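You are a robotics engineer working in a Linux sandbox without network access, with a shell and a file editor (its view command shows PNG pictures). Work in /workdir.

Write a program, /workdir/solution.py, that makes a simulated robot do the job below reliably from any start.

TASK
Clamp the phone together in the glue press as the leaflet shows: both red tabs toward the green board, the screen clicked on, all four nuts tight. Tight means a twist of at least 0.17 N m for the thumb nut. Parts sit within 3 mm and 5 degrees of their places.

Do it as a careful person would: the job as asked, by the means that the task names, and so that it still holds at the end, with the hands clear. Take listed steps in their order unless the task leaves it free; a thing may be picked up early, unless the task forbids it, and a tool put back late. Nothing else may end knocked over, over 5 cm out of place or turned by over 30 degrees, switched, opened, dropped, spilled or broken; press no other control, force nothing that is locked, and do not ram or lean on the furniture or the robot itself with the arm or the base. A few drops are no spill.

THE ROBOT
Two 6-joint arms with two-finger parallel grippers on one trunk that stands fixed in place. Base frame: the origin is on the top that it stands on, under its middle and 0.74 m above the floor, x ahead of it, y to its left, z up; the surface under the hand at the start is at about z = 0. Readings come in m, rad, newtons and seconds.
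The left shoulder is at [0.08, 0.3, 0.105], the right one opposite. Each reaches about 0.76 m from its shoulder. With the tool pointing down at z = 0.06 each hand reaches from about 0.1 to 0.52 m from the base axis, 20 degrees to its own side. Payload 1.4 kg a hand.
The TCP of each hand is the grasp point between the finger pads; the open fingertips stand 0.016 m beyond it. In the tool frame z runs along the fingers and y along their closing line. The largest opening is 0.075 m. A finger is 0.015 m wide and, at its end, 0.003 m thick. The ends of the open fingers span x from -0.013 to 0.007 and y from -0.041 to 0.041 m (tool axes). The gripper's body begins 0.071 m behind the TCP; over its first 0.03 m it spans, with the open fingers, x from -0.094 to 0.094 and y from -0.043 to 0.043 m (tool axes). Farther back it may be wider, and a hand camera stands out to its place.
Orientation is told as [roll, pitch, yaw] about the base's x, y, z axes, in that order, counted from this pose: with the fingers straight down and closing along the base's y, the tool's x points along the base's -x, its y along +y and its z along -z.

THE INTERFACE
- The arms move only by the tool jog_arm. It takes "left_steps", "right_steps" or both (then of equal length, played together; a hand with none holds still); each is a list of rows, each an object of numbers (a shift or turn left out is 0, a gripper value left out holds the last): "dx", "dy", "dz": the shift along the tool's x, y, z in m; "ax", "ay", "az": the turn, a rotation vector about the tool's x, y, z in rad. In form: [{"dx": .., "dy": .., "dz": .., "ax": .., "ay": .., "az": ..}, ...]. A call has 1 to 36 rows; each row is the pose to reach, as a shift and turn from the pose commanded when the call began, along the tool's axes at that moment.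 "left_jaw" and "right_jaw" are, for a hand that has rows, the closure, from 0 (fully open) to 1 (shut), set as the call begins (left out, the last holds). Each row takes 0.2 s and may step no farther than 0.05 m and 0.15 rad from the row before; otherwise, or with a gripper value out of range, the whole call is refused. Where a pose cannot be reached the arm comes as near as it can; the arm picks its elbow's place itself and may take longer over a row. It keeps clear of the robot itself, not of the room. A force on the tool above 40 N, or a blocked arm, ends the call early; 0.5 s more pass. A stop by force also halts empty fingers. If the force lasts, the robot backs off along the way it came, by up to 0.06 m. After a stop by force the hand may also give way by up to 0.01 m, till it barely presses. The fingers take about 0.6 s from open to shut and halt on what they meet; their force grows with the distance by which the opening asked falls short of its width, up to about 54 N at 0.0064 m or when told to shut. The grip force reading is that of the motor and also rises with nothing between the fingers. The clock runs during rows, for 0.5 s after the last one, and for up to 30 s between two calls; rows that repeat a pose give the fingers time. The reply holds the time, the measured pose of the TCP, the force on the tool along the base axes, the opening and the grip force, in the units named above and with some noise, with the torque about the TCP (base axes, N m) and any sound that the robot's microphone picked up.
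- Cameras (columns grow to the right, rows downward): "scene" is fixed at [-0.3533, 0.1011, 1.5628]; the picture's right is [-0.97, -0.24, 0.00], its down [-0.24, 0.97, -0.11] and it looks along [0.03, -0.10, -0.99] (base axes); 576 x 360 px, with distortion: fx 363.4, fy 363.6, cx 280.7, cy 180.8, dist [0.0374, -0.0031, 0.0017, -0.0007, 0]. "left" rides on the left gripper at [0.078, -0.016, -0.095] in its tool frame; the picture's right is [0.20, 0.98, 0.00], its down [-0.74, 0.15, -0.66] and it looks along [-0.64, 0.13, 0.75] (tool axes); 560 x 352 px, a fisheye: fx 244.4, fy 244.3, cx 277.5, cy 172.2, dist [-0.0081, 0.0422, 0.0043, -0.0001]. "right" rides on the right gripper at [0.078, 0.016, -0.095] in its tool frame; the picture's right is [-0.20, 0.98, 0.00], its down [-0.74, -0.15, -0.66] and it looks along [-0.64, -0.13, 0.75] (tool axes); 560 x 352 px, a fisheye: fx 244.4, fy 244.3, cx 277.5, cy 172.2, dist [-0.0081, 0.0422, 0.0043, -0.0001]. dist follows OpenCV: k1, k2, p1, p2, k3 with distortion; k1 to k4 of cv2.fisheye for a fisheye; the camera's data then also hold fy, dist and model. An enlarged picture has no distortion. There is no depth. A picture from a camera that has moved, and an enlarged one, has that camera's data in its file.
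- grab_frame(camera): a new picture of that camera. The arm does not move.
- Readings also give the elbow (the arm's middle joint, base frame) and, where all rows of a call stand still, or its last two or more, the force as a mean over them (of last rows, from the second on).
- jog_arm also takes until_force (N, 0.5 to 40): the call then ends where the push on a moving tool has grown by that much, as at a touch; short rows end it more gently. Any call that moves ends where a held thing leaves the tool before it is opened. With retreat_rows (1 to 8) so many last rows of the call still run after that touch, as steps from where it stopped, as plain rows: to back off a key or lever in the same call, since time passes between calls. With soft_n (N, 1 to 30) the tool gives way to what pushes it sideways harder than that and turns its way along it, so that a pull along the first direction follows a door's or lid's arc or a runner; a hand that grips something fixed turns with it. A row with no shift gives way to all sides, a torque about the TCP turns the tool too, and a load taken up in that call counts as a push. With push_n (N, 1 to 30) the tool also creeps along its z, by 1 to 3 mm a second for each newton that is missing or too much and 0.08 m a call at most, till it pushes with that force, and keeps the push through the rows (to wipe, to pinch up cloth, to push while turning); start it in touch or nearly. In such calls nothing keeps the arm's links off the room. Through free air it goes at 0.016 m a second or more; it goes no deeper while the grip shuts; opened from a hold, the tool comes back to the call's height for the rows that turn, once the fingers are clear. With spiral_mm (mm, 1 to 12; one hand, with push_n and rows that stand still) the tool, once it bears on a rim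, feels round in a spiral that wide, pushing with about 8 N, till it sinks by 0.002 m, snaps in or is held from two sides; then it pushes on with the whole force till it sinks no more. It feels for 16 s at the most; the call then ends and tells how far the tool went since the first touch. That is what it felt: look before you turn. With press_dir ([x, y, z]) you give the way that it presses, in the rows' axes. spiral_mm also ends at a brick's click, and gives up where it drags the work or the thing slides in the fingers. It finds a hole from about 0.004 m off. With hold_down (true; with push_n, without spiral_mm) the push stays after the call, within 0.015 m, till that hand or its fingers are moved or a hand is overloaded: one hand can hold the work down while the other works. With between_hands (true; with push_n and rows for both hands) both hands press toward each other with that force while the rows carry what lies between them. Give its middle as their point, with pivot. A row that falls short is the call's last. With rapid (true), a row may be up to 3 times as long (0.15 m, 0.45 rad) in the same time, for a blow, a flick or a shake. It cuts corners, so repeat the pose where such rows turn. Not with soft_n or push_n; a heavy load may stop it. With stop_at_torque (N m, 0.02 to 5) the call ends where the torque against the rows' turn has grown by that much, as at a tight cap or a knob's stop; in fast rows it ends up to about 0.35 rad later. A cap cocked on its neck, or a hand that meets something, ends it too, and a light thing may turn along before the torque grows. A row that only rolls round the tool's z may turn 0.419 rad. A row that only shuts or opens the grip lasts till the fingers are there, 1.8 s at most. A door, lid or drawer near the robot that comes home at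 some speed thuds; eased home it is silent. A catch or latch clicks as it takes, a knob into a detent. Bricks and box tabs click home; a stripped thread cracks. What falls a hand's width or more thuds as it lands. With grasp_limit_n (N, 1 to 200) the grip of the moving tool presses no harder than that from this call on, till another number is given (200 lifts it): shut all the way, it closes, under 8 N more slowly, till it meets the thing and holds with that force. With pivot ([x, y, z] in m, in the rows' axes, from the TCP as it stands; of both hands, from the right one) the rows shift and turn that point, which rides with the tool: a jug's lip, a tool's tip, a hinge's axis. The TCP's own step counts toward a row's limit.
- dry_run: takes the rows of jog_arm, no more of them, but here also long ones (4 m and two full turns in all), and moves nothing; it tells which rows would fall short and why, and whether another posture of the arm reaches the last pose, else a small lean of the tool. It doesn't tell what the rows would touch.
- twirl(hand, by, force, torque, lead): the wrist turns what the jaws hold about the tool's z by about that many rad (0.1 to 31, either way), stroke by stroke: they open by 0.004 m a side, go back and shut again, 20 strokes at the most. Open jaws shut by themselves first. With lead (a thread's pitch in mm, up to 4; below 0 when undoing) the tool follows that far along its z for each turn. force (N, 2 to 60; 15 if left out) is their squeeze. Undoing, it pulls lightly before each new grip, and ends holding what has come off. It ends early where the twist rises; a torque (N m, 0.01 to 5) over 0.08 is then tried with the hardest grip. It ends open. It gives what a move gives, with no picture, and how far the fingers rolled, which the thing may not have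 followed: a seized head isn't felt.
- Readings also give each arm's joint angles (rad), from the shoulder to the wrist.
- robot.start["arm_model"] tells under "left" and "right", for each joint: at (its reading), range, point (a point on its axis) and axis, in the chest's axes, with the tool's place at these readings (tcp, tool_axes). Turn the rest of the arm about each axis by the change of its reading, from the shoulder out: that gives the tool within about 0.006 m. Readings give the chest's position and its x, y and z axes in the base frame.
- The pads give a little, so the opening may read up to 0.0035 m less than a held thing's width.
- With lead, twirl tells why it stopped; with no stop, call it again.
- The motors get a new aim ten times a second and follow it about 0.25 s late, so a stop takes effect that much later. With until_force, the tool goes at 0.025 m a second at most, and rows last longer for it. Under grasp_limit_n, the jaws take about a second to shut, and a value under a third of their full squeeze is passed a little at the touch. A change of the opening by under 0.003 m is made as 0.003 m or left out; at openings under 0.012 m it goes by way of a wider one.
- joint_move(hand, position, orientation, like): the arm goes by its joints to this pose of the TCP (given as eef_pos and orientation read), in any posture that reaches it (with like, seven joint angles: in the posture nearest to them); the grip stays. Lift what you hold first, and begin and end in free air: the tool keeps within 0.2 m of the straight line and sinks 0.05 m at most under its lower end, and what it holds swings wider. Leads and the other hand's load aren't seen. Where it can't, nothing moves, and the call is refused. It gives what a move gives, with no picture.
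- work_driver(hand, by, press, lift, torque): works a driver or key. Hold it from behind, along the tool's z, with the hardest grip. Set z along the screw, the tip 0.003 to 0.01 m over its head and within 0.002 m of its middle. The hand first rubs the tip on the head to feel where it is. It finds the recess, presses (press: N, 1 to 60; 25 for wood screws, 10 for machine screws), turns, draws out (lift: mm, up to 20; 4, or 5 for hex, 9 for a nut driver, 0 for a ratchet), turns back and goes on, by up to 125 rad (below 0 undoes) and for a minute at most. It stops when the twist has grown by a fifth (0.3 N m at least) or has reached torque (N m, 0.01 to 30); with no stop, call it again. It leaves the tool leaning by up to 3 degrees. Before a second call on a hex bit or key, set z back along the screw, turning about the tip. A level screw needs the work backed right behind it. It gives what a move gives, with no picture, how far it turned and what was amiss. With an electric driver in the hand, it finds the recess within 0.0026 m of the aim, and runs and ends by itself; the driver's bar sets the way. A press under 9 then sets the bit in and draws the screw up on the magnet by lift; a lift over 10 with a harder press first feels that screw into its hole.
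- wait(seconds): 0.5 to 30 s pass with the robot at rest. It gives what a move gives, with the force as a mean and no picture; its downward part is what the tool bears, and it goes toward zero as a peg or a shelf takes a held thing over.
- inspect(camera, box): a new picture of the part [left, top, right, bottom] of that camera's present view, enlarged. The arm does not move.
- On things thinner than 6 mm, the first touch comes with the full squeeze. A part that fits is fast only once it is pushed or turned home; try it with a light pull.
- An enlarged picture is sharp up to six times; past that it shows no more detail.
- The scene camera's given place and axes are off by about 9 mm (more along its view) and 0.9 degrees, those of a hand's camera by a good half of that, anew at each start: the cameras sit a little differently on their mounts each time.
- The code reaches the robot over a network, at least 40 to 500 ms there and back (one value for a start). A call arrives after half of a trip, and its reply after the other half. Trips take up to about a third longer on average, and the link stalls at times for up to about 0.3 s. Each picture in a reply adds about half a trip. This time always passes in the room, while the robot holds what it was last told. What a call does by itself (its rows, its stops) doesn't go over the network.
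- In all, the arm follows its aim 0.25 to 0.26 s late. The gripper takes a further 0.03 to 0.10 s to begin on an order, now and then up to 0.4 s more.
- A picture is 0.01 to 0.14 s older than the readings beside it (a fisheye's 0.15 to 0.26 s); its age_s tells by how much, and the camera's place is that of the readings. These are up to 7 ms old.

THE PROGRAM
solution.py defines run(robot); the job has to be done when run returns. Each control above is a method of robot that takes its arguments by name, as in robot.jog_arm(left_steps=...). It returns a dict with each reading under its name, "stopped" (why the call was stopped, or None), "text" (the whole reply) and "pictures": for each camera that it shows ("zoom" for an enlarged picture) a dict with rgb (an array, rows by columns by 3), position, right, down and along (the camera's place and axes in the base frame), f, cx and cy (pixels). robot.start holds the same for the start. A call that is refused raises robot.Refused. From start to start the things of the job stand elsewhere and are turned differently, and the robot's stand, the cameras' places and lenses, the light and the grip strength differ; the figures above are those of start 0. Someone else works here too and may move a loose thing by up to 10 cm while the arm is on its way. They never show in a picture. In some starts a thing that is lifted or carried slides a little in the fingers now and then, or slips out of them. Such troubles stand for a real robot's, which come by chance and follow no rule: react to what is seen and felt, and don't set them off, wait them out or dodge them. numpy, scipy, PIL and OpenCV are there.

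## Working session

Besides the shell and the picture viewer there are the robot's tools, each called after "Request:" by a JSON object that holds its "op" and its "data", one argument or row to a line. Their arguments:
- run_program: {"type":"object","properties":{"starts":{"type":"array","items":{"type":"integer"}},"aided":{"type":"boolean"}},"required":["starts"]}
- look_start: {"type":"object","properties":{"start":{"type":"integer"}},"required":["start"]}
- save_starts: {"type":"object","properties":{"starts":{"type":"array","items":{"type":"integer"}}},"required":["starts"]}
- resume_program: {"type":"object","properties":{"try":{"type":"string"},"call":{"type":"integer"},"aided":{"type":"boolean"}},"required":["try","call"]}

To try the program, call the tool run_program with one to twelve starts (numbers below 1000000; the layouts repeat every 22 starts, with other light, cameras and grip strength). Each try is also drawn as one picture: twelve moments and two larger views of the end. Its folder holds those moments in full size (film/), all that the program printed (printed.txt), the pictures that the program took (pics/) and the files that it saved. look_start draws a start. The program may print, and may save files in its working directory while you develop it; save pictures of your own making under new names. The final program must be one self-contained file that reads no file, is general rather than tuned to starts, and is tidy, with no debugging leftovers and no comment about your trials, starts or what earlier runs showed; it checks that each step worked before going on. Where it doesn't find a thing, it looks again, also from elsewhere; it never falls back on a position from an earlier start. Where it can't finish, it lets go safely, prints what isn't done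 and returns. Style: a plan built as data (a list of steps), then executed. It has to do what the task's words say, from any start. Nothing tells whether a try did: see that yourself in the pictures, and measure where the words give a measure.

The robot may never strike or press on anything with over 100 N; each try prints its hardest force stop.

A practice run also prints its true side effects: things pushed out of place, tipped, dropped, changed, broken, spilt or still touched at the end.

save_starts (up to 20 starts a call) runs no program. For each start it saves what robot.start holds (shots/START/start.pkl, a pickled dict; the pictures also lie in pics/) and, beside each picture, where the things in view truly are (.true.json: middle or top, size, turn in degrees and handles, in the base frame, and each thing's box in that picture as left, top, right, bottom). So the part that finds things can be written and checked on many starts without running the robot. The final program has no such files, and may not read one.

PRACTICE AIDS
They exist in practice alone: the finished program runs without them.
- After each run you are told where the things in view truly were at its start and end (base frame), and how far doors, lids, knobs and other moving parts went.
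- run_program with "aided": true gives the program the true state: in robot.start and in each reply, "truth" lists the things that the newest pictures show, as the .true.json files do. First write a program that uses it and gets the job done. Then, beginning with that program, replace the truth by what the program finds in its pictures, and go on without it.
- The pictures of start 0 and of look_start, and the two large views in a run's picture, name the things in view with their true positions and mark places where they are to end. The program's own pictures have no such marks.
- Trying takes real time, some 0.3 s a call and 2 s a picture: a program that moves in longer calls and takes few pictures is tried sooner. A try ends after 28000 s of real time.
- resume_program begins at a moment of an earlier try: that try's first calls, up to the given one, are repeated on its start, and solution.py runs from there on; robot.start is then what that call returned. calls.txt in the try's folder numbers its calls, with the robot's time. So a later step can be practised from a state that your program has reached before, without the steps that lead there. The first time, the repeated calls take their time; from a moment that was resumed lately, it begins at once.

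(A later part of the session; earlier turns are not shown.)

```bash
cd /workdir; cat dev/p0_geom.py dev/p1_model.py dev/p2_parts.py
```

```text
"""Assemble the phone in the glue press, step by step as the leaflet shows.

Every part has a small solid model whose edges are fitted to the pictures. The press is the
reference: each picture of it also refines a model of the errors in that arm's readings.
Poses are 4 x 4 matrices in the robot's base frame; lengths are in m unless they are marked mm.
"""
import contextlib
import functools
import itertools
import random
import re

import cv2
import numpy as np
from scipy.spatial import ConvexHull
from scipy.spatial.transform import Rotation

MM = 0.001
HANDS = ("left", "right")
DOWN = np.diag([-1.0, 1.0, -1.0])
# Weighs a step's turn like the shift that it causes a little way off.
LEVER = np.array([1, 1, 1, 0.05, 0.05, 0.05])


class Trouble(Exception):
    """Something did not work as planned."""


# ---------------------------------------------------------------- poses

def rotation(vector):
    return cv2.Rodrigues(np.asarray(vector, float))[0]


def rotation_vector(matrix):
    return cv2.Rodrigues(np.ascontiguousarray(matrix[:3, :3]))[0].ravel()


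def nearest_rotation(matrix):
    left, _, right = np.linalg.svd(matrix)
    return left @ right


def frame(position=(0, 0, 0), axes=None):
    pose = np.eye(4)
    pose[:3, 3] = position
    if axes is not None:
        pose[:3, :3] = axes
    return pose


def flat(x=0.0, y=0.0, z=0.0, yaw=0.0):
    return frame((x, y, z), rotation((0, 0, yaw)))


def inverse(pose):
    return frame(-pose[:3, :3].T @ pose[:3, 3], pose[:3, :3].T)


def carry(pose, points):
    return np.asarray(points) @ pose[:3, :3].T + pose[:3, 3]


def nudged(pose, step):
    """The pose shifted, and turned about its own origin, along the outer axes."""
    return frame(pose[:3, 3] + step[:3], rotation(step[3:]) @ pose[:3, :3])


def gap(pose, origin):
    """The step that nudges origin onto pose."""
    return np.r_[pose[:3, 3] - origin[:3, 3], rotation_vector(pose[:3, :3] @ origin[:3, :3].T)]


def moving_with(point, pose):
    """The matrix that turns a nudge of the pose into the nudge of a point that rides on it."""
    return np.block([[np.eye(3), np.cross(point - pose[:3, 3], np.eye(3))], [np.zeros((3, 3)), np.eye(3)]])


def raised(pose, height):
    return flat(z=height) @ pose


def yaw_of(pose):
    return np.arctan2(pose[1, 0], pose[0, 0])


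def spun(pose, point, angle):
    """The pose turned about the upright through the point."""
    return flat(*point, angle) @ frame(-point) @ pose


def levelled(pose):
    return flat(*pose[:3, 3], yaw_of(pose))


def wrapped(angle, turn=2 * np.pi):
    return (angle + turn / 2) % turn - turn / 2


def tilt_of(pose):
    return np.arccos(np.clip(abs(pose[2, 2]), 0, 1))


def norm(vector):
    return np.linalg.norm(vector, axis=-1)


def off_line(points, start, end):
    """How far the points are from the line that runs from start to end."""
    share = np.clip((points - start) @ (end - start) / norm(end - start) ** 2, 0, 1)
    return norm(points - start - share[:, None] * (end - start))


def unit(vector):
    return vector / np.maximum(norm(vector), 1e-12)[..., None]


# ---------------------------------------------------------------- solid models

class Solid:
    """A convex piece, given by its corners in mm.

    edges tells which of its edges pictures show well: "outline", "upper" (the outline without
    its foot), "top" (the rim of its upper face) or "none". A solid that is not opaque is only a
    mark on another one.
    """

    def __init__(self, corners, colour, edges="outline", opaque=True):
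        self.corners = np.array(corners, float) * MM
        self.colour, self.edges, self.opaque = colour, edges, opaque
        self.hull = ConvexHull(self.corners)
        self.planes = np.unique(self.hull.equations.round(7), axis=0)

    def edge_list(self):
        """Each edge as its two ends and the normals of the two faces that meet there."""
        normals = self.hull.equations[:, :3]
        for face, corners in enumerate(self.hull.simplices):
            for k, other in enumerate(self.hull.neighbors[face]):
                first, second = normals[face], normals[other]
                if self.edges == "top":
                    wanted = first[2] > 0.9999 >= second[2]
                else:
                    wanted = self.edges != "none" and face < other and first @ second < 0.99999
                    wanted &= self.edges == "outline" or min(first[2], second[2]) > -0.9
                if wanted:
                    yield *self.corners[np.delete(corners, k)], first, second


class Model:
    """Solids joined to one rigid thing, with points sampled along their edges."""

    def __init__(self, solids, spacing=2.0):
        self.solids = solids
        opaque = [s for s in solids if s.opaque]
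        self.planes = np.vstack([s.planes for s in opaque])
        self.first_plane = np.cumsum([0] + [len(s.planes) for s in opaque[:-1]])
        self.solid_colours = np.array([s.colour for s in opaque])
        self.corners = np.vstack([s.corners for s in opaque])
        self.low, self.high = self.corners.min(0), self.corners.max(0)
        self.middle = (self.low + self.high) / 2
        self.radius = norm(self.corners - self.middle).max()
        rows, colours = [], []
        for index, solid in enumerate(solids):
            for a, b, first, second in solid.edge_list():
                length = norm(b - a)
                count = max(1, int(length / MM / spacing)) if length > 0.25 * spacing * MM else 0
                inward = [np.cross(n, b - a) / length for n in (first, second)]
                inward = [d * -np.sign(d @ n) for d, n in zip(inward, (second, first))]
                for share in (np.arange(count) + 0.5) / max(count, 1):
                    rows.append(np.r_[a + share * (b - a), (b - a) / length, first, second,
                                      inward[0], inward[1], solid.edges == "top", index])
                    colours.append(solid.colour)
        rows = np.array(rows).reshape(-1, 20)
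        self.points, self.tangents = rows[:, 0:3], rows[:, 3:6]
        self.normals, self.inward = (rows[:, 6:9], rows[:, 9:12]), (rows[:, 12:15], rows[:, 15:18])
        self.rim, self.owner, self.colours = rows[:, 18] > 0, rows[:, 19].astype(int), np.array(colours)
        shell = np.vstack([self.corners, self.points])
        self.shell = shell[np.unique(np.round(shell / (3 * MM)), axis=0, return_index=True)[1]]

    def cast(self, eye, rays):
        """For rays from eye (own frame): the way to the first hit in ray lengths, and its colour."""
        slope = (rays @ self.planes[:, :3].T).astype(np.float32)
        slope[slope == 0] = 1e-12
        way = -(self.planes[:, :3] @ eye + self.planes[:, 3]).astype(np.float32) / slope
        enter = np.maximum.reduceat(np.where(slope < 0, way, -np.inf), self.first_plane, axis=1)
        leave = np.minimum.reduceat(np.where(slope > 0, way, np.inf), self.first_plane, axis=1)
        enter[(enter > leave) | (enter <= 0)] = np.inf
        return enter.min(1), self.solid_colours[enter.argmin(1)]

    def distance(self, points):
        """At least how far each point (own frame) is from the solids; below zero inside."""
        outside = points @ self.planes[:, :3].T + self.planes[:, 3]
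        return np.maximum.reduceat(outside, self.first_plane, axis=1).min(1)


def clearance(first, first_pose, second, second_pose):
    """About how far two models are apart, up to 0.08 m; below zero where they overlap."""
    least = 0.08
    between = inverse(second_pose) @ first_pose
    for model, other, pose in ((first, second, between), (second, first, inverse(between))):
        points = carry(pose, model.shell)
        points = points[np.all((points > other.low - least) & (points < other.high + least), axis=1)]
        least = other.distance(points).min(initial=least)
    return least


def rectangle(length, width, x=0.0, y=0.0, round_by=0.0):
    centres = [(x + sx * (length / 2 - round_by), y + sy * (width / 2 - round_by))
               for sx, sy in ((1, 1), (-1, 1), (-1, -1), (1, -1))]
    if not round_by:
        return np.array(centres)
    return np.array([np.add(c, round_by * np.array([np.cos(a), np.sin(a)]))
                     for k, c in enumerate(centres) for a in (k + np.linspace(0, 1, 6)) * np.pi / 2])


def octagon(length, width, cut):
    return np.vstack([rectangle(length, width - 2 * cut), rectangle(length - 2 * cut, width)])


def circle(diameter, x=0.0, y=0.0, sides=16):
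    angles = np.arange(sides) * 2 * np.pi / sides
    radius = diameter / (1 + np.cos(np.pi / sides))
    return np.c_[x + radius * np.cos(angles), y + radius * np.sin(angles)]


def layers(*outlines):
    """Corners from (outline, height) pairs."""
    return np.vstack([np.c_[outline, np.full(len(outline), z)] for outline, z in outlines])


def prism(outline, bottom, top, colour, edges="outline"):
    return Solid(layers((outline, bottom), (outline, top)), colour, edges)


def slab(length, width, bottom, top, round_by, colour, edges="outline"):
    """A box whose upper and upright edges are rounded."""
    turns = np.array([0, 0.4, 0.7, 1]) * np.pi / 2
    insets, drops = round_by * (1 - np.cos(turns)), round_by * (1 - np.sin(turns))
    rings = [(octagon(length - 2 * i, width - 2 * i, 0.6 * round_by), top - d) for i, d in zip(insets, drops)]
    return Solid(layers((rings[0][0], bottom), *rings), colour, edges)


def mark(outline, height, colour):
    return Solid(layers((outline, height), (outline, height + 0.02)), colour, "top", opaque=False)


# ---------------------------------------------------------------- the things of the job

SIGNS = tuple(itertools.product((1, -1), repeat=2))
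STUD_X, STUD_Y, PIN_X, PIN_Y = 36.0, 47.05, 72.8, 22.0
PHONE_LENGTH, TIP = 124.0, 16.0


def peg(width, tip_width, x, y, bottom, neck, top, colour="steel", edges="upper"):
    shaft, tip = circle(width, x, y), circle(tip_width, x, y)
    return Solid(layers((shaft, bottom), (shaft, neck), (tip, top)), colour, edges)


def press_solids():
    yield slab(200, 125, 0, 12, 2.7, "blue", "upper")
    yield slab(92, 42.1, 12, 19.9, 1.2, "black")
    for sx, sy in SIGNS:
        yield mark(circle(9, 90 * sx, 53.1 * sy), 12.05, "steel")
        yield peg(4.6, 2.8, PIN_X * sx, PIN_Y * sy, 12, 19.1, 22.1)
        yield peg(5.5, 4.1, STUD_X * sx, STUD_Y * sy, 12, 58.35, 59.05)


def stop_solids():
    wall = [(-9.7, 0), (-9.7, 26), (8.3, 26), (10.2, 22), (10.2, 0)]
    ear = [(37.85, 0), (37.85, 26), (31.9, 26), (30, 22), (30, 0)]
    yield Solid([(x, y, z) for x in (-37.85, 37.85) for y, z in wall], "orange")
    for side in (1, -1):
        yield Solid([(side * x, y, z) for y in (10.2, 22.1) for x, z in ear], "orange")
        yield mark(circle(5.6, side * PIN_Y, 0), 26, "hole")


def body_solids():
    yield prism(rectangle(PHONE_LENGTH, 58.6, round_by=8.15), 0, 1.3, "black", "none")
    for side in (1, -1):
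        yield prism(rectangle(108, 2.2, y=28.2 * side), 0, 6.5, "steel", "none")
        yield prism(rectangle(2.2, 43, x=60.9 * side), 0, 6.5, "steel", "none")
    yield mark(rectangle(PHONE_LENGTH, 58.6, round_by=8.15), 6.5, "rim")
    yield mark(rectangle(119.6, 54.2, round_by=5.9), 6.5, "inside")
    yield mark(rectangle(33.5, 50.6, 39.05), 3.5, "green")


def battery_solids():
    yield prism(rectangle(65, 36), 0, 4.5, "dark", "none")
    yield mark(rectangle(64.1, 35.3), 4.5, "black")
    yield mark(rectangle(12.45, 18.1, 25.95), 4.75, "red")


def screen_solids():
    yield prism(rectangle(PHONE_LENGTH, 58.1, round_by=7.6), 0, 1.9, "black")
    yield mark(rectangle(14.4, 18.35, 47), 2.1, "red")


def plate_solids():
    yield prism(rectangle(123, 58.1), 0, 6, "steel", "none")
    yield mark(rectangle(122, 57.5), 6, "grey")
    yield prism(circle(11.7), 6, 14.4, "black", "upper")
    yield peg(17.7, 15.7, 0, 0, 14.4, 25.4, 26.4, "black", "outline")


def bar_solids():
    yield prism(rectangle(120, 17.8), 0, 10.1, "red")
    for side in (1, -1):
        yield mark(circle(7.3, side * STUD_Y, 0), 10.1, "hole")


def nut_solids():
    yield prism(circle(14), 0, 3.6, "steel", "none")
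    yield prism(circle(23.6, sides=24), 3.6, 14, "brass")
    yield mark(circle(6.6), 14, "hole")


class Kind:
    """A sort of thing. Lengths are in mm, and the fingers close along the thing's own y.

    colours are those that it is found by; the first shows as a patch of about that area around
    spot. symmetry tells how often it fits in a full turn (0: round). The fingers squeeze it
    with that many newtons where it has that width, with their tips at that height over its foot.
    """

    def __init__(self, name, solids, colours, spot, area, symmetry, width=0.0, tips=0.0, squeeze=0.0,
                 round_grip=False, spacing=1.5):
        self.name, self.model = name, Model(list(solids), spacing)
        self.colours, self.spot, self.area = colours, np.array(spot) * MM, area * MM ** 2
        self.symmetry, self.round_grip = symmetry, round_grip
        self.width, self.tips, self.squeeze = width * MM, tips * MM, squeeze
        self.patch = np.vstack([solid.corners for solid in self.model.solids if solid.colour == colours[0]])
        self.length = self.model.high[0] - self.model.low[0]

    def span(self, grip):
        """How wide it is between the fingers in this grip. It is taken by its ends only to be moved aside."""
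        return self.width if self.round_grip or abs(grip[1, 1]) > 0.7 else self.length


PRESS = Kind("glue press", press_solids(), ("blue",), (0, 0, 12), 21000, 2, spacing=2.0)
LEAFLET = Kind("leaflet", [Solid(layers((rectangle(420, 193), 0), (rectangle(420, 2, y=39), 265)), "grey")],
               ("grey",), (0, 0, 130), 80000, 2, spacing=6.0)
STOP = Kind("end stop", stop_solids(), ("orange",), (0, 2, 20), 2200, 1, 19.9, 8, 45)
BODY = Kind("phone body", body_solids(), ("green", "inside"), (39, 0, 3.5), 1100, 1, 58.6, 1.2, 25)
BATTERY = Kind("battery", battery_solids(), ("red", "black"), (26.1, 0, 4.5), 240, 1, 36.1, 0.8, 25)
SCREEN = Kind("screen", screen_solids(), ("red", "black"), (47, 0, 2), 260, 1, 58.1, -1.5, 20)
PAD = Kind("pad", [slab(122, 56.9, 0, 7.8, 1.5, "green")], ("green",), (0, 0, 7), 7000, 2, 56.9, 1.5, 15)
PLATE = Kind("pressure plate", plate_solids(), ("black", "grey"), (0, 0, 20), 330, 2, 17.7, 11, 45, True)
BAR = Kind("clamp bar", bar_solids(), ("red",), (0, 0, 8), 2400, 2, 17.8, 1.2, 50)
NUT = Kind("thumb nut", nut_solids(), ("brass",), (0, 0, 11), 500, 0, 23.6, 3.5, 30, True, spacing=1.0)
STOCK = {STOP: 2, BODY: 1, BATTERY: 1, SCREEN: 1, PAD: 1, PLATE: 1, BAR: 2, NUT: 4}


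def finger_section(height, front, back, inner, outer, opening, side):
    return [(x, side * (opening / 2 + y), TIP - height) for x in (front, back) for y in (inner, outer)]


@functools.lru_cache(maxsize=None)
def hand_model(opening, tips_only=False):
    """The gripper in its tool frame, opened by that many mm."""
    sections = [(0, 5.5, -4.3, 0.1, 2.2), (1, 6, -5.5, -0.2, 2.6), (21, 6.4, -23.3, 0.05, 5.9),
                (42, 8, -39, 1, 13), (62, 10, -66, 3, 23), (76, 12, -96, 3, 26)]
    solids = []
    for side in (1, -1):
        rings = [finger_section(*section, opening, side) for section in sections]
        solids.append(Solid(rings[0] + rings[1] + rings[2], "black", "upper"))
        if not tips_only:
            solids += [Solid(lower + upper, "black") for lower, upper in zip(rings[2:], rings[3:])]
    if tips_only:
        return Model(solids, 0.7)
    solids += [prism(rectangle(110, 124, -41), -100, -60, "black"), prism(rectangle(34, 64, 80), -116, -90, "black"),
               prism(circle(76, -44, sides=8), -150, -100, "black"), prism(circle(140, -44, sides=8), -280, -150, "black")]
    return Model(solids, 3.0)
```

```bash
cd /workdir; cat dev/p3_vision.py
```

```text
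# ---------------------------------------------------------------- pictures

HUES = {"red": (357, 13, 0.5), "orange": (24, 10, 0.6), "brass": (45, 11, 0.56),
        "green": (130, 35, 0.3), "blue": (224, 19, 0.27)}
SHADES = {*HUES, "black", "inside", "grey"}
GLOSSY = ["red", "orange"]
TABLE_COLOUR = np.array([165, 155, 130], np.float32)


def ramp(value, low, high):
    return np.clip((value - low) / (high - low), 0, 1)


class View:
    """One picture, with its colours scaled by balance, where its camera stood, and what rides on that."""

    def __init__(self, picture, pose, balance=1.0, riders=()):
        self.image = cv2.GaussianBlur(picture["rgb"].astype(np.float32) * np.float32(balance), (0, 0), 0.7)
        self.f, self.centre = picture["f"], np.array([picture["cx"], picture["cy"]]) - 0.5
        self.fisheye = picture["dist"] if picture.get("model") == "fisheye" else None
        self.pose, self.riders = pose, riders
        self.size = np.array(self.image.shape[1::-1])
        self.hsv = cv2.cvtColor(self.image, cv2.COLOR_RGB2HSV)
        self.shades = {}

    def pixels(self, plane):
        """Pixels of points on the plane at unit distance before the camera."""
        if self.fisheye is not None:
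            plane = fisheye_bend(plane, self.fisheye)
        return plane * self.f + self.centre

    def project(self, points):
        local = carry(inverse(self.pose), points)
        return self.pixels(local[..., :2] / np.maximum(local[..., 2:], 1e-4))

    def at_height(self, pixels, height):
        """The points at that height which these pixels show."""
        plane = (pixels - self.centre) / self.f
        if self.fisheye is not None:
            table = np.tan(np.linspace(0, 1.4, 200))
            bent = fisheye_bend(table[:, None], self.fisheye)[:, 0]
            plane = unit(plane) * np.interp(norm(plane), bent, table)[..., None]
        rays = plane @ self.pose[:3, :2].T + self.pose[:3, 2]
        return self.pose[:3, 3] + rays * (height - self.pose[2, 3]) / np.minimum(rays[..., 2:], -1e-3)

    def scale(self, point):
        """Pixels to a metre of level ground near that point."""
        origin, *steps = self.project(point + MM * np.array([[0, 0, 0], [1, 0, 0], [0, 1, 0]]))
        return np.sqrt(abs(np.linalg.det(steps - origin))) / MM

    def shows(self, pixels, margin=2):
        inside = np.all((pixels > margin) & (pixels < self.size - 1 - margin), axis=-1)
        return inside if self.fisheye is None else inside & (norm(pixels - self.centre) < 1.12 * self.f)

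    def with_riders(self, scene):
        return [*scene, *((rider, self.pose @ place) for rider, place in self.riders)]

    def shade(self, colour):
        """How much each pixel looks like that colour, from 0 to 1."""
        if colour not in self.shades:
            hue, saturation, value = np.moveaxis(self.hsv, 2, 0)
            if colour in HUES:
                middle, spread, least = HUES[colour]
                shade = (ramp(np.abs(wrapped(hue - middle, 360)), spread * 1.2, spread * 0.8)
                         * ramp(saturation, least - 0.08, least + 0.08) * ramp(value, 18, 30))
            elif colour == "black":
                shade = ramp(value, 75, 50) * ramp(saturation * value, 24, 14)
            elif colour == "inside":
                shade = ramp(value, 105, 75) * ramp(saturation * value, 40, 25)
            elif colour == "grey":
                warmth = (self.image[..., 0] - self.image[..., 2]) / np.maximum(value, 1)
                shade = ramp(value, 60, 85) * ramp(saturation, 0.3, 0.2) * ramp(warmth, 0.14, 0.08)
            else:
                shade = (ramp(np.abs(hue - 42), 30, 20) * ramp(np.abs(saturation - 0.27), 0.22, 0.16)
                         * ramp(value, 45, 65))
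            self.shades[colour] = shade.astype(np.float32)
        return self.shades[colour]


def camera_pose(picture):
    return frame(picture["position"], nearest_rotation(np.c_[picture["right"], picture["down"], picture["along"]]))


def colour_balance(picture):
    """The scaling that gives the table in this picture its standard colour."""
    view = View(picture, camera_pose(picture))
    pixels = view.project(table_grid(0.01))
    pixels = pixels[view.shows(pixels)][None]
    (hue, saturation, value), colours = sample(view.hsv, pixels)[0].T, sample(view.image, pixels)[0]
    warm = (np.abs(hue - 45) < 45) & (saturation < 0.5) & (value > 0.6 * np.percentile(value, 70))
    return TABLE_COLOUR / np.median(colours[warm] if warm.sum() > 50 else colours, axis=0)


def table_grid(step):
    """Points on the part of the table where the hands can work."""
    x, y = np.meshgrid(np.arange(-0.06, 0.57, step), np.arange(-0.54, 0.54, step))
    return np.c_[x.ravel(), y.ravel(), np.zeros(x.size)]


def fisheye_bend(plane, dist):
    radius = np.maximum(norm(plane), 1e-9)
    angle = np.arctan(radius)
    return plane * (angle * np.polyval([*dist[::-1], 1], angle ** 2) / radius)[..., None]


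def sample(image, pixels):
    pixels = pixels.astype(np.float32)
    return cv2.remap(image, pixels[..., 0], pixels[..., 1], cv2.INTER_LINEAR, borderMode=cv2.BORDER_REPLICATE)


def first_hits(camera, plane, scene):
    """Depth and colour of what the rays through these points meet first; scene holds (model, pose)."""
    rays = np.c_[plane, np.ones(len(plane))]
    depth, colour = np.full(len(rays), np.inf), np.full(len(rays), "", "U8")
    for model, pose in scene:
        local = inverse(pose) @ camera
        eye, turned = local[:3, 3], rays @ local[:3, :3].T
        near = np.flatnonzero(norm(np.cross(unit(turned), model.middle - eye)) < model.radius)
        if len(near):
            way, met = model.cast(eye, turned[near])
            closer = way < depth[near]
            depth[near[closer]], colour[near[closer]] = way[closer], met[closer]
    return depth, colour


def visible_edges(view, model, pose, scene):
    """The model's edge points that the view should show: index, place and outward normal."""
    local = inverse(view.pose) @ pose
    eye = inverse(local)[:3, 3]
    facing = [np.sum(n * unit(eye - model.points), 1) for n in model.normals]
    grazing = (np.sum(model.normals[0] * model.normals[1], 1) < 0.5) & (np.maximum(*facing) < 0.15) & np.isin(model.colours, GLOSSY)
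    index = np.flatnonzero(np.where(model.rim, facing[0] > 0.15, ((facing[0] > 0) != (facing[1] > 0)) & ~grazing))
    points = carry(local, model.points[index])
    plane = points[:, :2] / np.maximum(points[:, 2:], 1e-4)
    keep = (points[:, 2] > 0.02) & view.shows(view.pixels(plane), 4)
    index, points, plane = index[keep], points[keep], plane[keep]

    def seen(directions):
        turned = directions @ local[:3, :3].T
        return turned[:, :2] - plane * turned[:, 2:]

    along = seen(model.tangents[index])
    normal = unit(along[:, ::-1] * [1, -1])
    inward = np.where((facing[0][index] > 0)[:, None], model.inward[0][index], model.inward[1][index])
    normal *= -np.sign(np.sum(normal * seen(inward), 1))[:, None]
    side = normal * 2.5 / view.f
    depth, colour = first_hits(view.pose, np.vstack([plane, plane + side, plane - side]), [(model, pose)])
    depth, colour = depth.reshape(3, -1), colour.reshape(3, -1)
    keep = (depth[0] > points[:, 2] - 1.5 * MM) & (norm(along) > 0.2)
    keep &= model.rim[index] & (colour[1] != model.colours[index]) | ~model.rim[index] & (
        (colour[1] != model.colours[index]) & (depth[1] > points[:, 2] - 8 * MM))
    scene = view.with_riders(scene)
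    if scene:
        depth, colour = first_hits(view.pose, np.vstack([plane + 2 * side, plane - 2 * side]), scene)
        keep &= depth.reshape(2, -1).min(0) > points[:, 2] - 1.5 * MM
        keep &= colour[:len(plane)] != model.colours[index]
    return index[keep], plane[keep], normal[keep]


def match_edges(view, model, pose, scene, reach):
    """Looks up to reach pixels across each visible edge point for that edge in the picture.

    Gives the points' indices, their normals, how far out the edge lies and how clear it is.
    """
    index, plane, normal = visible_edges(view, model, pose, scene)
    if not len(index):
        return index, normal, np.zeros(0), np.zeros(0)
    steps = np.arange(-reach - 4, reach + 5)
    pixels = view.pixels(plane[:, None] + normal[:, None] * steps[:, None] / view.f)
    profile = sample(view.image, pixels)
    change = np.zeros(profile.shape[:2])
    change[:, 1:-1] = norm(profile[:, 2:] - profile[:, :-2]) / 2
    score = change / (change + 0.08 * norm(profile) + 3)
    for colour in set(model.colours[index]) & SHADES:
        rows = model.colours[index] == colour
        shade = sample(view.shade(colour), pixels[rows])
        fall = np.zeros(shade.shape)
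        fall[:, 4:-4] = (shade[:, :-8] + shade[:, 1:-7] + shade[:, 2:-6]
                         - shade[:, 8:] - shade[:, 7:-1] - shade[:, 6:-2]) / 3
        score[rows] *= (0.12 if reach > 4 else 0.25 if colour in HUES else 0.5) + np.maximum(fall, 0)
    peak = (change >= np.roll(change, 1, 1)) & (change > np.roll(change, -1, 1)) & (change > 1.5)
    score *= peak * view.shows(pixels, 1) * (np.abs(steps) <= reach) * np.exp(-0.5 * (steps / reach) ** 2)
    rows, best = np.arange(len(index)), np.clip(score.argmax(1), 1, len(steps) - 2)
    before, at, after = (change[rows, best + k] for k in (-1, 0, 1))
    offset = steps[best] + np.clip(0.5 * (before - after) / np.minimum(before - 2 * at + after, -1e-6), -0.5, 0.5)
    return index, normal, offset, np.minimum(score[rows, best] / 0.25, 1)


class Fit:
    """A fitted pose: the share and number of edge points that agree, their weight, and its information matrix."""

    def __init__(self, pose, support, count, weight, information):
        self.pose, self.support, self.count, self.weight, self.information = pose, support, count, weight, information


def fit_pose(views, model, start, spread, scene=(), reaches=(12, 6, 3, 2), expected=None):
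    """Moves the model from start until its edges lie on the pictures' edges.

    spread is how far the pose may lie from the expected one: six standard deviations along the
    outer axes, or a covariance matrix.
    """
    pose, expected = start, start if expected is None else expected
    prior = np.linalg.inv(spread) if np.ndim(spread) == 2 else np.diag(1 / np.square(spread))
    for reach in reaches:
        slopes, offsets, clarity = [], [], []
        for view in views:
            index, normal, offset, clear = match_edges(view, model, pose, scene, reach)
            world = carry(pose, model.points[index])
            local = carry(inverse(view.pose), world)
            pull = np.c_[normal, -np.sum(normal * local[:, :2], 1) / local[:, 2]] * view.f / local[:, 2:]
            pull = pull @ view.pose[:3, :3].T
            slopes.append(np.c_[pull, np.cross(world - pose[:3, 3], pull)])
            offsets.append(offset)
            clarity.append(clear)
        slopes, offsets, clarity = np.vstack(slopes), np.concatenate(offsets), np.concatenate(clarity)
        step, rest = np.zeros(6), offsets
        for width in np.geomspace(reach * 1.5, max(1.2, reach * 0.35), 6):
            weight = clarity * np.maximum(1 - (rest / width) ** 2, 0) ** 2 / max(1.0, reach * 0.4) ** 2
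            information = slopes.T @ (slopes * weight[:, None])
            step = np.linalg.solve(information + prior, slopes.T @ (weight * offsets) + prior @ gap(expected, pose))
            rest = offsets - slopes @ step
        pose = nudged(pose, step)
    agree = (np.abs(rest) < 1.3) & (clarity > 0.25)
    strain = gap(pose, expected)
    weight = np.sum(agree * clarity * (1 - 0.3 * rest ** 2)) - 0.5 * strain @ prior @ strain
    return Fit(pose, agree.sum() / max(len(agree), 1), int(agree.sum()), weight, information)


def fit_closely(views, model, pose, spread, scene, far=4 * MM):
    """The best of several fits that begin at the pose and around it, and find edges up to far from it."""
    camera = views[0].pose
    reach = int(np.clip(far * views[0].f / norm(pose[:3, 3] - camera[:3, 3]), 10, 45))
    shifts = np.vstack([np.zeros(3), np.eye(3), -np.eye(3)]) * [0.5 * far, 0.5 * far, far] @ camera[:3, :3].T
    fits = [fit_pose(views, model, frame(shift) @ pose, spread, scene, (*first, 8, 5, 3, 2), pose)
            for shift, first in [(shifts[0], (reach, reach, reach // 2))] + [(shift, (reach // 2,)) for shift in shifts]]
    return max(fits, key=lambda fit: fit.weight)


def likeness(view, kind, pose, scene, probe, shifts=np.zeros((1, 2))):
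    """How well the kind's colours end at its edges, from -1 to 1, for each shift in the picture."""
    index, plane, normal = visible_edges(view, kind.model, pose, scene)
    across = normal * max(2.6 / view.f, probe / norm(pose[:3, 3] - view.pose[:3, 3]))
    total = np.zeros(len(shifts))
    for colour in kind.colours:
        rows = np.flatnonzero(kind.model.colours[index] == colour)
        rows = rows[::len(rows) // 50 + 1]
        if len(rows) > 5:
            inner, outer = (sample(view.shade(colour), view.pixels(plane[rows] + side * across[rows]) + shifts[:, None])
                            for side in (-1, 1))
            total += (inner - outer).mean(1)
    return total / len(kind.colours)


def patches(view, kind):
    """The outlines of patches that have the kind's first colour and about its size."""
    mask = (view.shade(kind.colours[0]) > 0.5).astype(np.uint8)
    count, labels, stats, centres = cv2.connectedComponentsWithStats(mask)
    for label in 1 + np.flatnonzero(stats[1:, cv2.CC_STAT_AREA] > 15):
        point = view.at_height(centres[label], kind.spot[2])
        area = stats[label, cv2.CC_STAT_AREA] / view.scale(point) ** 2
        steep = unit(view.pose[:3, 3] - point)[2] > 0.45
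        if steep and -0.09 < point[0] < 0.64 and abs(point[1]) < 0.6 and 0.25 < area / kind.area < 5:
            yield cv2.convexHull(np.argwhere(labels == label)[:, ::-1].astype(np.int32))


def guesses(view, kind, outline, height, scene):
    """Level poses at that height for a thing whose spot lies within the outline, best first."""
    step = max(2 * MM, kind.model.radius / 22)
    middle = view.at_height(outline[:, 0].mean(0), height + kind.spot[2])
    stride = max(1, int(step * view.scale(middle)))
    mask = cv2.fillConvexPoly(np.zeros(view.size[::-1], np.uint8), outline, 1)
    places = np.vstack([np.argwhere(mask[::stride, ::stride])[:, ::-1] * stride, outline[:1, 0]]).astype(float)
    turns = np.arange(0, 2 * np.pi / kind.symmetry, 2 * step / kind.model.radius) if kind.symmetry else [0.0]
    found = []
    for yaw in turns:
        scores = likeness(view, kind, flat(*middle, yaw) @ frame(-kind.spot), scene, 1.3 * step,
                          places - view.project(middle))
        for _ in range(STOCK.get(kind, 1)):
            best = scores.argmax()
            point = view.at_height(places[best], height + kind.spot[2])
            found.append((scores[best], flat(*point, yaw) @ frame(-kind.spot)))
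            scores = np.where(norm(places - places[best]) < 8 * stride, -1, scores)
    return [pose for score, pose in sorted(found, key=lambda pair: -pair[0]) if score > 0.25]


def refit(view, kind, pose, scene, shift, turn, tilt=None):
    """Fits a thing that lies within about that shift and turn of the pose; None if it isn't there."""
    tilt = turn if tilt is None else tilt
    distance = norm(pose[:3, 3] - view.pose[:3, 3])
    reach = int(np.clip(1.5 * np.hypot(shift, turn * kind.model.radius) * view.f / distance, 4, 40))
    reaches = [r for r in (reach, reach * 2 // 3, reach // 3) if r > 3] + [3, 2]
    spread = [shift] * 3 + [tilt, tilt, turn if kind.symmetry else 0.001]
    fit = fit_pose([view], kind.model, pose, spread, scene, reaches)
    fit.likeness = likeness(view, kind, fit.pose, scene, 1.5 * MM)[0]
    sharpness = min(1, view.scale(fit.pose[:3, 3]) * MM / 1.2)
    fit.merit = fit.count * (fit.support - 0.4) * fit.likeness * sharpness
    return fit if fit.support > 0.5 and fit.count > 15 and fit.likeness > 0.3 else None


def fit_resting(view, kind, pose, scene, shift=3 * MM):
    """Fits a thing in a close picture: level, unless it clearly leans. None if it isn't there."""
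    turn = 0.04 if kind.symmetry else 0.001
    level = fit_closely([view], kind.model, levelled(pose), [shift] * 3 + [0.012, 0.012, turn], scene)
    leaning = fit_closely([view], kind.model, pose, [2 * shift] * 3 + [0.15, 0.15, 2 * turn], scene, 8 * MM)
    fit = leaning if leaning.weight > 1.12 * level.weight + 3 and leaning.support > level.support - 0.05 else level
    good = fit.support > 0.55 and fit.count > 20 and likeness(view, kind, fit.pose, scene, 1.5 * MM)[0] > 0.25
    return fit if good else None


def alike(kind, pose, other, shift, turn):
    """Whether two poses of a thing are the same but for that shift and turn."""
    step = gap(pose, other)
    yaw = wrapped(yaw_of(pose) - yaw_of(other), 2 * np.pi / kind.symmetry) if kind.symmetry else 0
    return norm(step[:3]) < shift and abs(yaw) < turn and norm(pose[:3, 2] - other[:3, 2]) < turn


def plainly_shows(view, kind, pose, scene):
    """Whether a thing in that pose would show large enough, from above, and mostly uncovered."""
    middle = carry(pose, kind.model.middle)
    if not view.shows(view.project(carry(pose, kind.spot)), 8) or unit(view.pose[:3, 3] - middle)[2] < 0.6:
        return False
    edges = len(visible_edges(view, kind.model, pose, scene)[0])
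    return view.scale(middle) * MM > 0.7 and edges > 0.15 * len(kind.model.points)


def heights_behind(view, outline, scene):
    """The heights at which a thing that shows within the outline may lie on the scene's things."""
    local = carry(inverse(view.pose), view.at_height(np.vstack([outline[:, 0], outline[:, 0].mean(0)]), 0))
    plane = local[:, :2] / local[:, 2:]
    depth = first_hits(view.pose, plane, scene)[0]
    met = np.isfinite(depth)
    heights = carry(view.pose, np.c_[plane, np.ones(len(plane))][met] * depth[met, None])[:, 2]
    return np.arange(0.019, heights.max(initial=0) + 0.007, 0.012)


def detect(view, kind, scene, height=7 * MM, skip=lambda point: False):
    """Fits of the things of this kind that the view may show, best first; but not at points to skip."""
    found = []
    for outline in patches(view, kind):
        levels = [height, *heights_behind(view, outline, scene)]
        if any(all(map(skip, view.at_height(outline[:, 0], level + kind.spot[2]))) for level in levels):
            continue
        for level in levels:
            tried = []
            for pose in guesses(view, kind, outline, level, scene):
                if len(tried) < 2 + STOCK.get(kind, 1) and not any(alike(kind, pose, other, 0.012, 0.35) for other in tried):
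                    tried.append(pose)
                    found.append(refit(view, kind, pose, scene, 5 * MM, 0.07))
    return sorted(filter(None, found), key=lambda fit: -fit.merit)


class Print:
    """The print on a flat thing's top face, learned from one picture, to find its pose where its edges hardly show.

    It is sound if the thing lay flat on the table then, since only there is its pose seen well enough.
    """

    def __init__(self, view, model, fit, scene):
        x, y = np.meshgrid(*(np.arange(model.low[k] + 1.5 * MM, model.high[k] - 1.5 * MM, 0.33 * MM) for k in (0, 1)))
        self.points = np.dstack([x, y, np.full(x.shape, model.high[2])])
        self.face, self.clear = self.read(view, fit.pose), self.uncovered(view, fit.pose, scene)
        self.merit = fit.count * self.clear.mean()
        self.sound = bool(tilt_of(fit.pose) < 0.04 and fit.pose[2, 3] < 6 * MM and self.merit > 90)

    def read(self, view, pose):
        return np.log(sample(view.hsv, view.project(carry(pose, self.points)))[..., 2] + 10)

    def uncovered(self, view, pose, scene):
        local = carry(inverse(view.pose) @ pose, self.points).reshape(-1, 3)
        plane = local[:, :2] / local[:, 2:]
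        clear = (first_hits(view.pose, plane, view.with_riders(scene))[0] > local[:, 2] - 2 * MM) & view.shows(view.pixels(plane))
        return cv2.erode(clear.reshape(self.points.shape[:2]).astype(np.uint8), np.ones((19, 19))) > 0

    @staticmethod
    def pattern(face, blur):
        """The face's detail of about that size, with its contrast evened out."""
        detail = cv2.GaussianBlur(face, (0, 0), blur) - cv2.GaussianBlur(face, (0, 0), 2.5 * blur)
        return detail / np.sqrt(cv2.GaussianBlur(detail ** 2, (0, 0), 10) + 0.03 ** 2)

    def sharpen(self, view, fit, scene):
        """Moves the fit to where the view shows the print, or lowers its support if the view doesn't show it."""
        pose, clear = fit.pose, self.clear & self.uncovered(view, fit.pose, scene)
        prior = np.diag((LEVER / (3 * MM)) ** 2)
        if clear.mean() < 0.25:
            return
        for blur in (6, 6, 6, 3.5, 3.5, 3.5, 2, 2, 2, 1.3, 1.3, 1.3):
            wanted, nudges = self.pattern(self.face, blur)[clear], np.diag(0.1 * MM * blur / LEVER)
            seen, *moved = (self.pattern(self.read(view, nudged(pose, step)), blur)[clear] for step in (np.zeros(6), *nudges, *-nudges))
            slopes = (np.array(moved[:6]) - moved[6:]).T / (2 * np.diag(nudges))
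            weight = 1 / (1 + 4 * (wanted - seen) ** 2) / blur ** 2
            pose = nudged(pose, np.linalg.solve(slopes.T @ (slopes * weight[:, None]) + prior,
                                                slopes.T @ (weight * (wanted - seen)) + prior @ gap(fit.pose, pose)))
        agreement = np.corrcoef(seen, wanted)[0, 1]
        say('  print', round(agreement, 2), round(clear.mean(), 2), mm(gap(pose, fit.pose)))
        if agreement > 0.75:
            fit.pose, fit.support = pose, max(fit.support, agreement)
        else:
            fit.support *= 0.75
```

```bash
cd /workdir; cat dev/p4_arm.py
```

```text
# ---------------------------------------------------------------- one arm

JOINTS = [0, 1, 3, 4, 5, 6]
FRICTION = np.array([0.002, 0.0045, 0.003, 0.007, 0.01, 0.008])
SHAKE = np.array([0.008, 0.012, 0.012, 0.026, 0.03, 0.03])
# Joint offsets, joint gains, the arm's base and the camera's mount.
ERROR_SPREAD = np.r_[[0.03] * 6, [0.01] * 6, 0.03, 0.03, 0.001, 0.002, 0.002, 0.015, 0.006, 0.006, 0.009, [0.012] * 3]
SIGHTING_NOISE = np.diag(np.square([0.0005] * 3 + [0.003] * 3))
WIDEST, TOUCH, STIFFNESS = 0.075, 14.0, 2000.0
ROW_KEYS = ("dx", "dy", "dz", "ax", "ay", "az")


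class Arm:
    """An arm's kinematics, the errors of its readings, and its plain moves.

    Joint angles are always readings. chain gives the pose that is read with them; camera and tool
    give the true poses, as far as the errors are known.
    """

    def __init__(self, robot, hand, sounds):
        start, model = robot.start, robot.start["arm_model"][hand]
        chest = np.array(start["chest position"])
        self.robot, self.hand, self.side = robot, hand, 1 if hand == "left" else -1
        self.points, self.axes = np.array(model["point"])[JOINTS] + chest, unit(np.array(model["axis"])[JOINTS])
        self.home = np.array(model["at"])[JOINTS]
        self.lowest, self.highest = (np.array(model["range"])[JOINTS] + [0.04, -0.04]).T
        self.lowest[2] = 0.6
        self.tcp = frame(model["tcp"] + chest, nearest_rotation(np.array(model["tool_axes"]).T))
        self.sounds, self.drag = sounds, [0.06]
        self.read(start)
        self.command = self.chain(self.joints)[0]
        self.mount = inverse(self.command) @ camera_pose(start["pictures"][hand])
        self.fingers = inverse(self.mount)
        self.balance = colour_balance(start["pictures"][hand])
        self.sightings, self.first_views, self.parked = [], [], False
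        self.load, self.grip, self.first_grip = None, None, None
        self.spread = ERROR_SPREAD.copy()
        self.set_errors(np.zeros(len(ERROR_SPREAD)))

    # Kinematics

    def skeleton(self, joints):
        """The pose that is read at these joint angles, and the places and axes of the joints."""
        turned, shift, points, axes = np.eye(3), np.zeros(3), np.zeros((6, 3)), np.zeros((6, 3))
        for k, change in enumerate(joints - self.home):
            points[k], axes[k] = turned @ self.points[k] + shift, turned @ self.axes[k]
            turned = turned @ rotation(self.axes[k] * change)
            shift = points[k] - turned @ self.points[k]
        return frame(shift, turned) @ self.tcp, points, axes

    def chain(self, joints):
        """The pose that is read at these joint angles, and its slope by each of them."""
        pose, points, axes = self.skeleton(joints)
        (a, b, c), (x, y, z) = axes.T, (pose[:3, 3] - points).T
        return pose, np.array([b * z - c * y, c * x - a * z, a * y - b * x, a, b, c])

    def set_errors(self, errors):
        self.errors = errors
        self.base, self.true_mount = nudged(np.eye(4), errors[12:18]), self.mount @ nudged(np.eye(4), errors[18:])

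    def flange(self, joints):
        pose, slopes = self.chain(joints + self.errors[:6] + self.errors[6:12] * (joints - self.home))
        return self.base @ pose, slopes

    def camera(self, joints=None):
        return self.flange(self.joints if joints is None else joints)[0] @ self.true_mount

    def tool(self, joints=None):
        return self.camera(joints) @ self.fingers

    def rest(self, swing):
        """The joint angles of the arm drawn in, and swung outward by that angle."""
        return np.array([swing * self.side * self.axes[0, 2], 0.1, 1.85, 1.45, np.pi / 2, 0])

    def spare(self, joints):
        """How far the joints are from the ends of their ranges."""
        return np.minimum(joints - self.lowest, self.highest - joints).min()

    def azimuth(self, point):
        return np.arctan2(*(point - self.points[0])[1::-1])

    def nearest(self, goal, seed=None):
        """The joint angles that bring the tool as near to the pose as their ranges allow."""
        if seed is None:
            azimuth = self.azimuth(goal[:3, 3] - 0.044 * goal[:3, 0])
            roll = wrapped(yaw_of(goal[:3, :3] @ DOWN) - azimuth)
            seed = np.array([azimuth * self.axes[0, 2], 0.5, 1.4, 1.2, np.pi / 2, roll * self.axes[5, 2]])
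        joints, to_tool = np.clip(seed, self.lowest, self.highest), self.true_mount @ self.fingers
        for _ in range(16):
            flange, slopes = self.flange(joints)
            miss, slopes = gap(goal, flange @ to_tool) * LEVER, slopes * LEVER[:, None]
            for _ in range(3):
                step = np.linalg.solve(slopes.T @ slopes + 1e-6 * np.eye(6), slopes.T @ miss)
                held = (joints <= self.lowest) & (step < -1e-9) | (joints >= self.highest) & (step > 1e-9)
                if not held.any():
                    break
                slopes[:, held] = 0
            joints = np.clip(joints + step / max(1, np.abs(step).max() / 0.4), self.lowest, self.highest)
            if np.abs(step).max() < 2e-4:
                break
        return joints

    def solve(self, goal, seed=None):
        """The joint angles for a true pose of the tool, or None where it is out of reach."""
        joints = self.nearest(goal, seed)
        return joints if norm(gap(goal, self.tool(joints)) * LEVER) < 0.15 * MM else None

    def learn(self, seen, information, press):
        """Refines the errors from a fit of the press, made with the camera where it is believed to be."""
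        weight = np.linalg.inv(4 * np.linalg.inv(information + np.eye(6)) + SIGHTING_NOISE)
        self.sightings.append((self.joints, inverse(self.camera()) @ seen, weight))
        self.relearn(press)

    def relearn(self, press):
        for _ in range(3):
            normal, pull = np.diag(self.spread ** -2.0), -self.errors / self.spread ** 2
            for joints, relative, weight in self.sightings:
                flange, slopes = self.flange(joints)
                camera = flange @ self.true_mount
                seen = camera @ relative
                slopes = moving_with(seen[:3, 3], flange) @ slopes
                slopes = np.hstack([slopes, slopes * (joints - self.home), moving_with(seen[:3, 3], self.base),
                                    moving_with(seen[:3, 3], camera) @ np.kron(np.eye(2), camera[:3, :3])])
                miss = gap(press, seen)
                weight = weight / max(1, miss @ weight @ miss / 20)
                normal, pull = normal + slopes.T @ weight @ slopes, pull + slopes.T @ weight @ miss
            self.set_errors(self.errors + np.linalg.solve(normal, pull))

    # Readings and pictures

    def read(self, reply):
        """Takes the joint angles from a reply, sharpened by its finer reading of the pose."""
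        self.reply, self.opening = reply, reply[self.hand + "_gripper_width"]
        self.listen(reply)
        joints = np.array(reply[self.hand + "_joint angles"])[JOINTS]
        axes = Rotation.from_euler("xyz", reply[self.hand + "_orientation"]).as_matrix() @ DOWN
        pose, slopes = self.chain(joints)
        trust = np.array([8, 8, 8, 0.7, 0.7, 0.7])
        miss, slopes = gap(frame(reply[self.hand + "_eef_pos"], axes), pose) * trust, slopes * trust[:, None]
        self.joints = joints + np.linalg.solve(slopes.T @ slopes + np.eye(6), slopes.T @ miss)

    def listen(self, reply):
        self.sounds += re.findall("snap|pop|crack", str(reply.get("heard")))
        return reply

    def twist(self):
        """The torque against a clockwise turn of the upright hand, with the wrist's own drag in it."""
        return self.reply[self.hand + "_ft_torque"][2]

    def holds(self):
        return -5 * MM < self.opening - self.load.kind.span(self.grip) < 4 * MM

    def look(self, points=None):
        """A picture from this hand: all that it sees, or enlarged around the points."""
        riders = [(hand_model(round(self.opening / MM)), self.fingers)]
        if points is None:
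            picture = self.listen(self.robot.grab_frame(camera=self.hand))["pictures"][self.hand]
            return View(picture, self.camera(), self.balance, riders)
        whole = View(self.robot.start["pictures"][self.hand], self.camera())
        local = carry(inverse(whole.pose), points)
        plane = np.clip(local[:, :2] / np.maximum(local[:, 2:], 1e-3), -1.0, 1.0)
        middle, half = (plane.max(0) + plane.min(0)) / 2, max(0.3, np.ptp(plane, axis=0).max() / 2 * 1.06)
        low, high = whole.pixels(middle + np.array([[-half, 0], [half, 0]]))
        row = np.clip((low[1] + high[1]) / 2, 8, whole.size[1] - 8)
        box = np.clip([low[0], row - 8, high[0], row + 8], 0, np.tile(whole.size, 2))
        reply = self.listen(self.robot.inspect(camera=self.hand, box=[int(round(edge)) for edge in box]))
        return View(reply["pictures"]["zoom"], self.camera(), self.balance, riders)

    def find_fingers(self, views):
        """Fits the open fingertips, which stand still in the pictures while the background changes."""
        tips = hand_model(round(self.opening / MM), tips_only=True)
        bright = np.percentile([view.image for view in views], 85, axis=0)
        camera = frame(self.true_mount[:3, 3], self.mount[:3, :3])
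        still = View({**self.robot.start["pictures"][self.hand], "rgb": bright}, camera)
        spread = [8 * MM] * 3 + [0.006] * 3
        fits = [fit_pose([still], tips, frame(np.multiply(shift, 8 * MM)), spread, (), (12, 8, 5, 3, 2), np.eye(4))
                for shift in itertools.product((0, 1, -1), repeat=3)]
        best = max(fits, key=lambda fit: fit.count)
        if best.support < 0.6:
            raise Trouble(f"the {self.hand} camera does not show its fingers")
        self.fingers = inverse(camera) @ best.pose
        sharp = self.look(carry(self.tool(), tips.corners))
        sharp.pose, sharp.riders = camera, ()
        self.fingers = inverse(camera) @ fit_pose([still, sharp], tips, best.pose, spread, (), (5, 3, 2), np.eye(4)).pose
        self.mount = frame(inverse(self.fingers)[:3, 3], self.mount[:3, :3])
        self.spread[18:21], self.errors[18:21] = MM, 0

    def body(self, joints=None):
        """The hand and what it holds, as (model, pose) pairs."""
        tool = self.tool(joints)
        held = [(self.load.kind.model, tool @ self.grip)] if self.load else []
        return [(hand_model(round(self.opening / MM)), tool)] + held

    # Moves

    def steps(self, poses):
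        """The rows that command these poses, as a call's argument."""
        steps = [gap(inverse(self.command) @ pose, np.eye(4)).round(7) for pose in poses]
        return {self.hand + "_steps": [dict(zip(ROW_KEYS, map(float, step))) for step in steps]}

    def would_follow(self, path):
        """Whether the robot, which keeps clear of itself, says that it would follow these joint angles."""
        with contextlib.suppress(self.robot.Refused):
            return "fall short" not in self.robot.dry_run(**self.steps([self.chain(joints)[0] for joints in path]))["text"]
        return True

    def jog(self, poses, **options):
        """Commands each of these poses for a row. Returns whether no stop ended that."""
        self.read(self.robot.jog_arm(**self.steps(poses), **options))
        self.command, stopped = poses[-1], self.reply["stopped"]
        if stopped or "out of reach" in self.reply["text"]:
            say('  STOP', self.reply[self.hand + '_contact_force'], self.reply[self.hand + '_ft_torque'], self.opening)
            self.relax()
        return not stopped

    def play(self, path, **options):
        """Commands each of these joint angles for a row. Returns whether no stop ended that."""
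        poses = [self.chain(joints)[0] for joints in path]
        rows = []
        for before, pose in zip([self.command] + poses, poses):
            step = gap(pose, before)
            count = int(max(norm(step[:3]) / 0.047, norm(step[3:]) / 0.145) / (3 if "rapid" in options else 1)) + 1
            rows += [nudged(before, step * (k + 1) / count) for k in range(count)]
        for first in range(0, len(rows), 36):
            free = self.jog(rows[first:first + 36], **options)
            if self.load and not self.holds():
                raise Trouble(f"the {self.load.kind.name} is not in the fingers")
            if not free:
                return False
        return True

    def relax(self):
        """Commands the pose in which the arm stands. That ends any push, and makes the command known again."""
        self.command = self.chain(self.joints)[0]
        with contextlib.suppress(self.robot.Refused):
            self.read(self.robot.joint_move(hand=self.hand, position=self.reply[self.hand + "_eef_pos"],
                                            orientation=self.reply[self.hand + "_orientation"],
                                            like=self.reply[self.hand + "_joint angles"]))

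    def push(self, force):
        """Presses straight down with that force for a while."""
        down = self.tool()[:3, :3].T @ (0, 0, -1)
        self.jog([self.command] * 14, push_n=force, press_dir=down.tolist())
        say('  push', force, self.reply[self.hand + '_contact_force'])
        self.relax()

    def jaw(self, opening, **options):
        return {self.hand + "_jaw": float(np.clip(1 - opening / WIDEST, 0, 1)), **options}

    def lead(self, goal, start=None):
        """The command that brings each joint from start to the goal in spite of its friction."""
        return goal + FRICTION * np.clip((goal - (self.joints if start is None else start)) / 0.002, -1, 1)

    def trace(self, path, rest=3, **options):
        """Goes from the first of these joint angles through the others, and rests some rows at the last."""
        commands = [self.lead(b, a) for a, b in zip(path, path[1:])]
        return self.play(commands + commands[-1:] * rest, **options)

    def feel_round(self, goal, radius=3.5 * MM):
        """Circles about joint angles that lie a little deeper than the hand can go, so that its load finds its guides."""
        shares = np.linspace(0.2, 1, 31)
        shifts = [flat(yaw=8 * np.pi * share)[:3, 0] * share * radius for share in shares]
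        self.trace([self.joints, goal, *(self.nearest(frame(shift) @ self.tool(goal), goal) for shift in shifts), goal])

    def glide(self, goal, stride=3 * MM, **options):
        """Goes slowly and straight to these joint angles. Returns the tool's remaining gap to them."""
        count = int(norm(gap(self.tool(goal), self.tool()) * LEVER) / stride) + 1
        end = self.lead(goal)
        self.play([end + (self.joints - goal) * (count - k - 1) / count for k in range(count)] + [end] * 2, **options)
        return gap(self.tool(goal), self.tool())

    def reach(self, goal, stride=3 * MM, tolerance=2 * MM):
        """Glides until it touches something. The joints' friction can feel like that, so it goes on while it gains."""
        miss = gap(self.tool(goal), self.tool())
        for _ in range(3):
            before, miss = norm(miss[:3]), self.glide(goal, stride, until_force=TOUCH)
            if norm(miss[:3]) < tolerance or norm(miss[:3]) > before - MM:
                break
        return miss

    def rise(self, height):
        self.glide(self.nearest(raised(self.tool(), height), self.joints), 5 * MM)

    def shift_jaws(self, opening, **options):
        """Opens or shuts the fingers while the arm holds its command."""
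        self.jog([self.command] * 2, **self.jaw(opening, **options))

    def settle(self, goal, shake=SHAKE, tolerance=0.6 * MM, tries=3):
        """Comes to rest at these joint angles, with a dying shake that frees the joints' friction."""
        swings = [goal + shake * size * (-1) ** k for k, size in enumerate(np.linspace(1, 0.28, 6))]
        for _ in range(tries):
            if not self.play([joints for joints in swings for _ in range(2)] + [goal] * 3):
                raise Trouble("the hand met something")
            miss = gap(self.chain(goal)[0], self.chain(self.joints)[0])
            size = norm(miss * LEVER)
            self.command = nudged(self.command, -miss * 0.3)
            if size < tolerance:
                return
```

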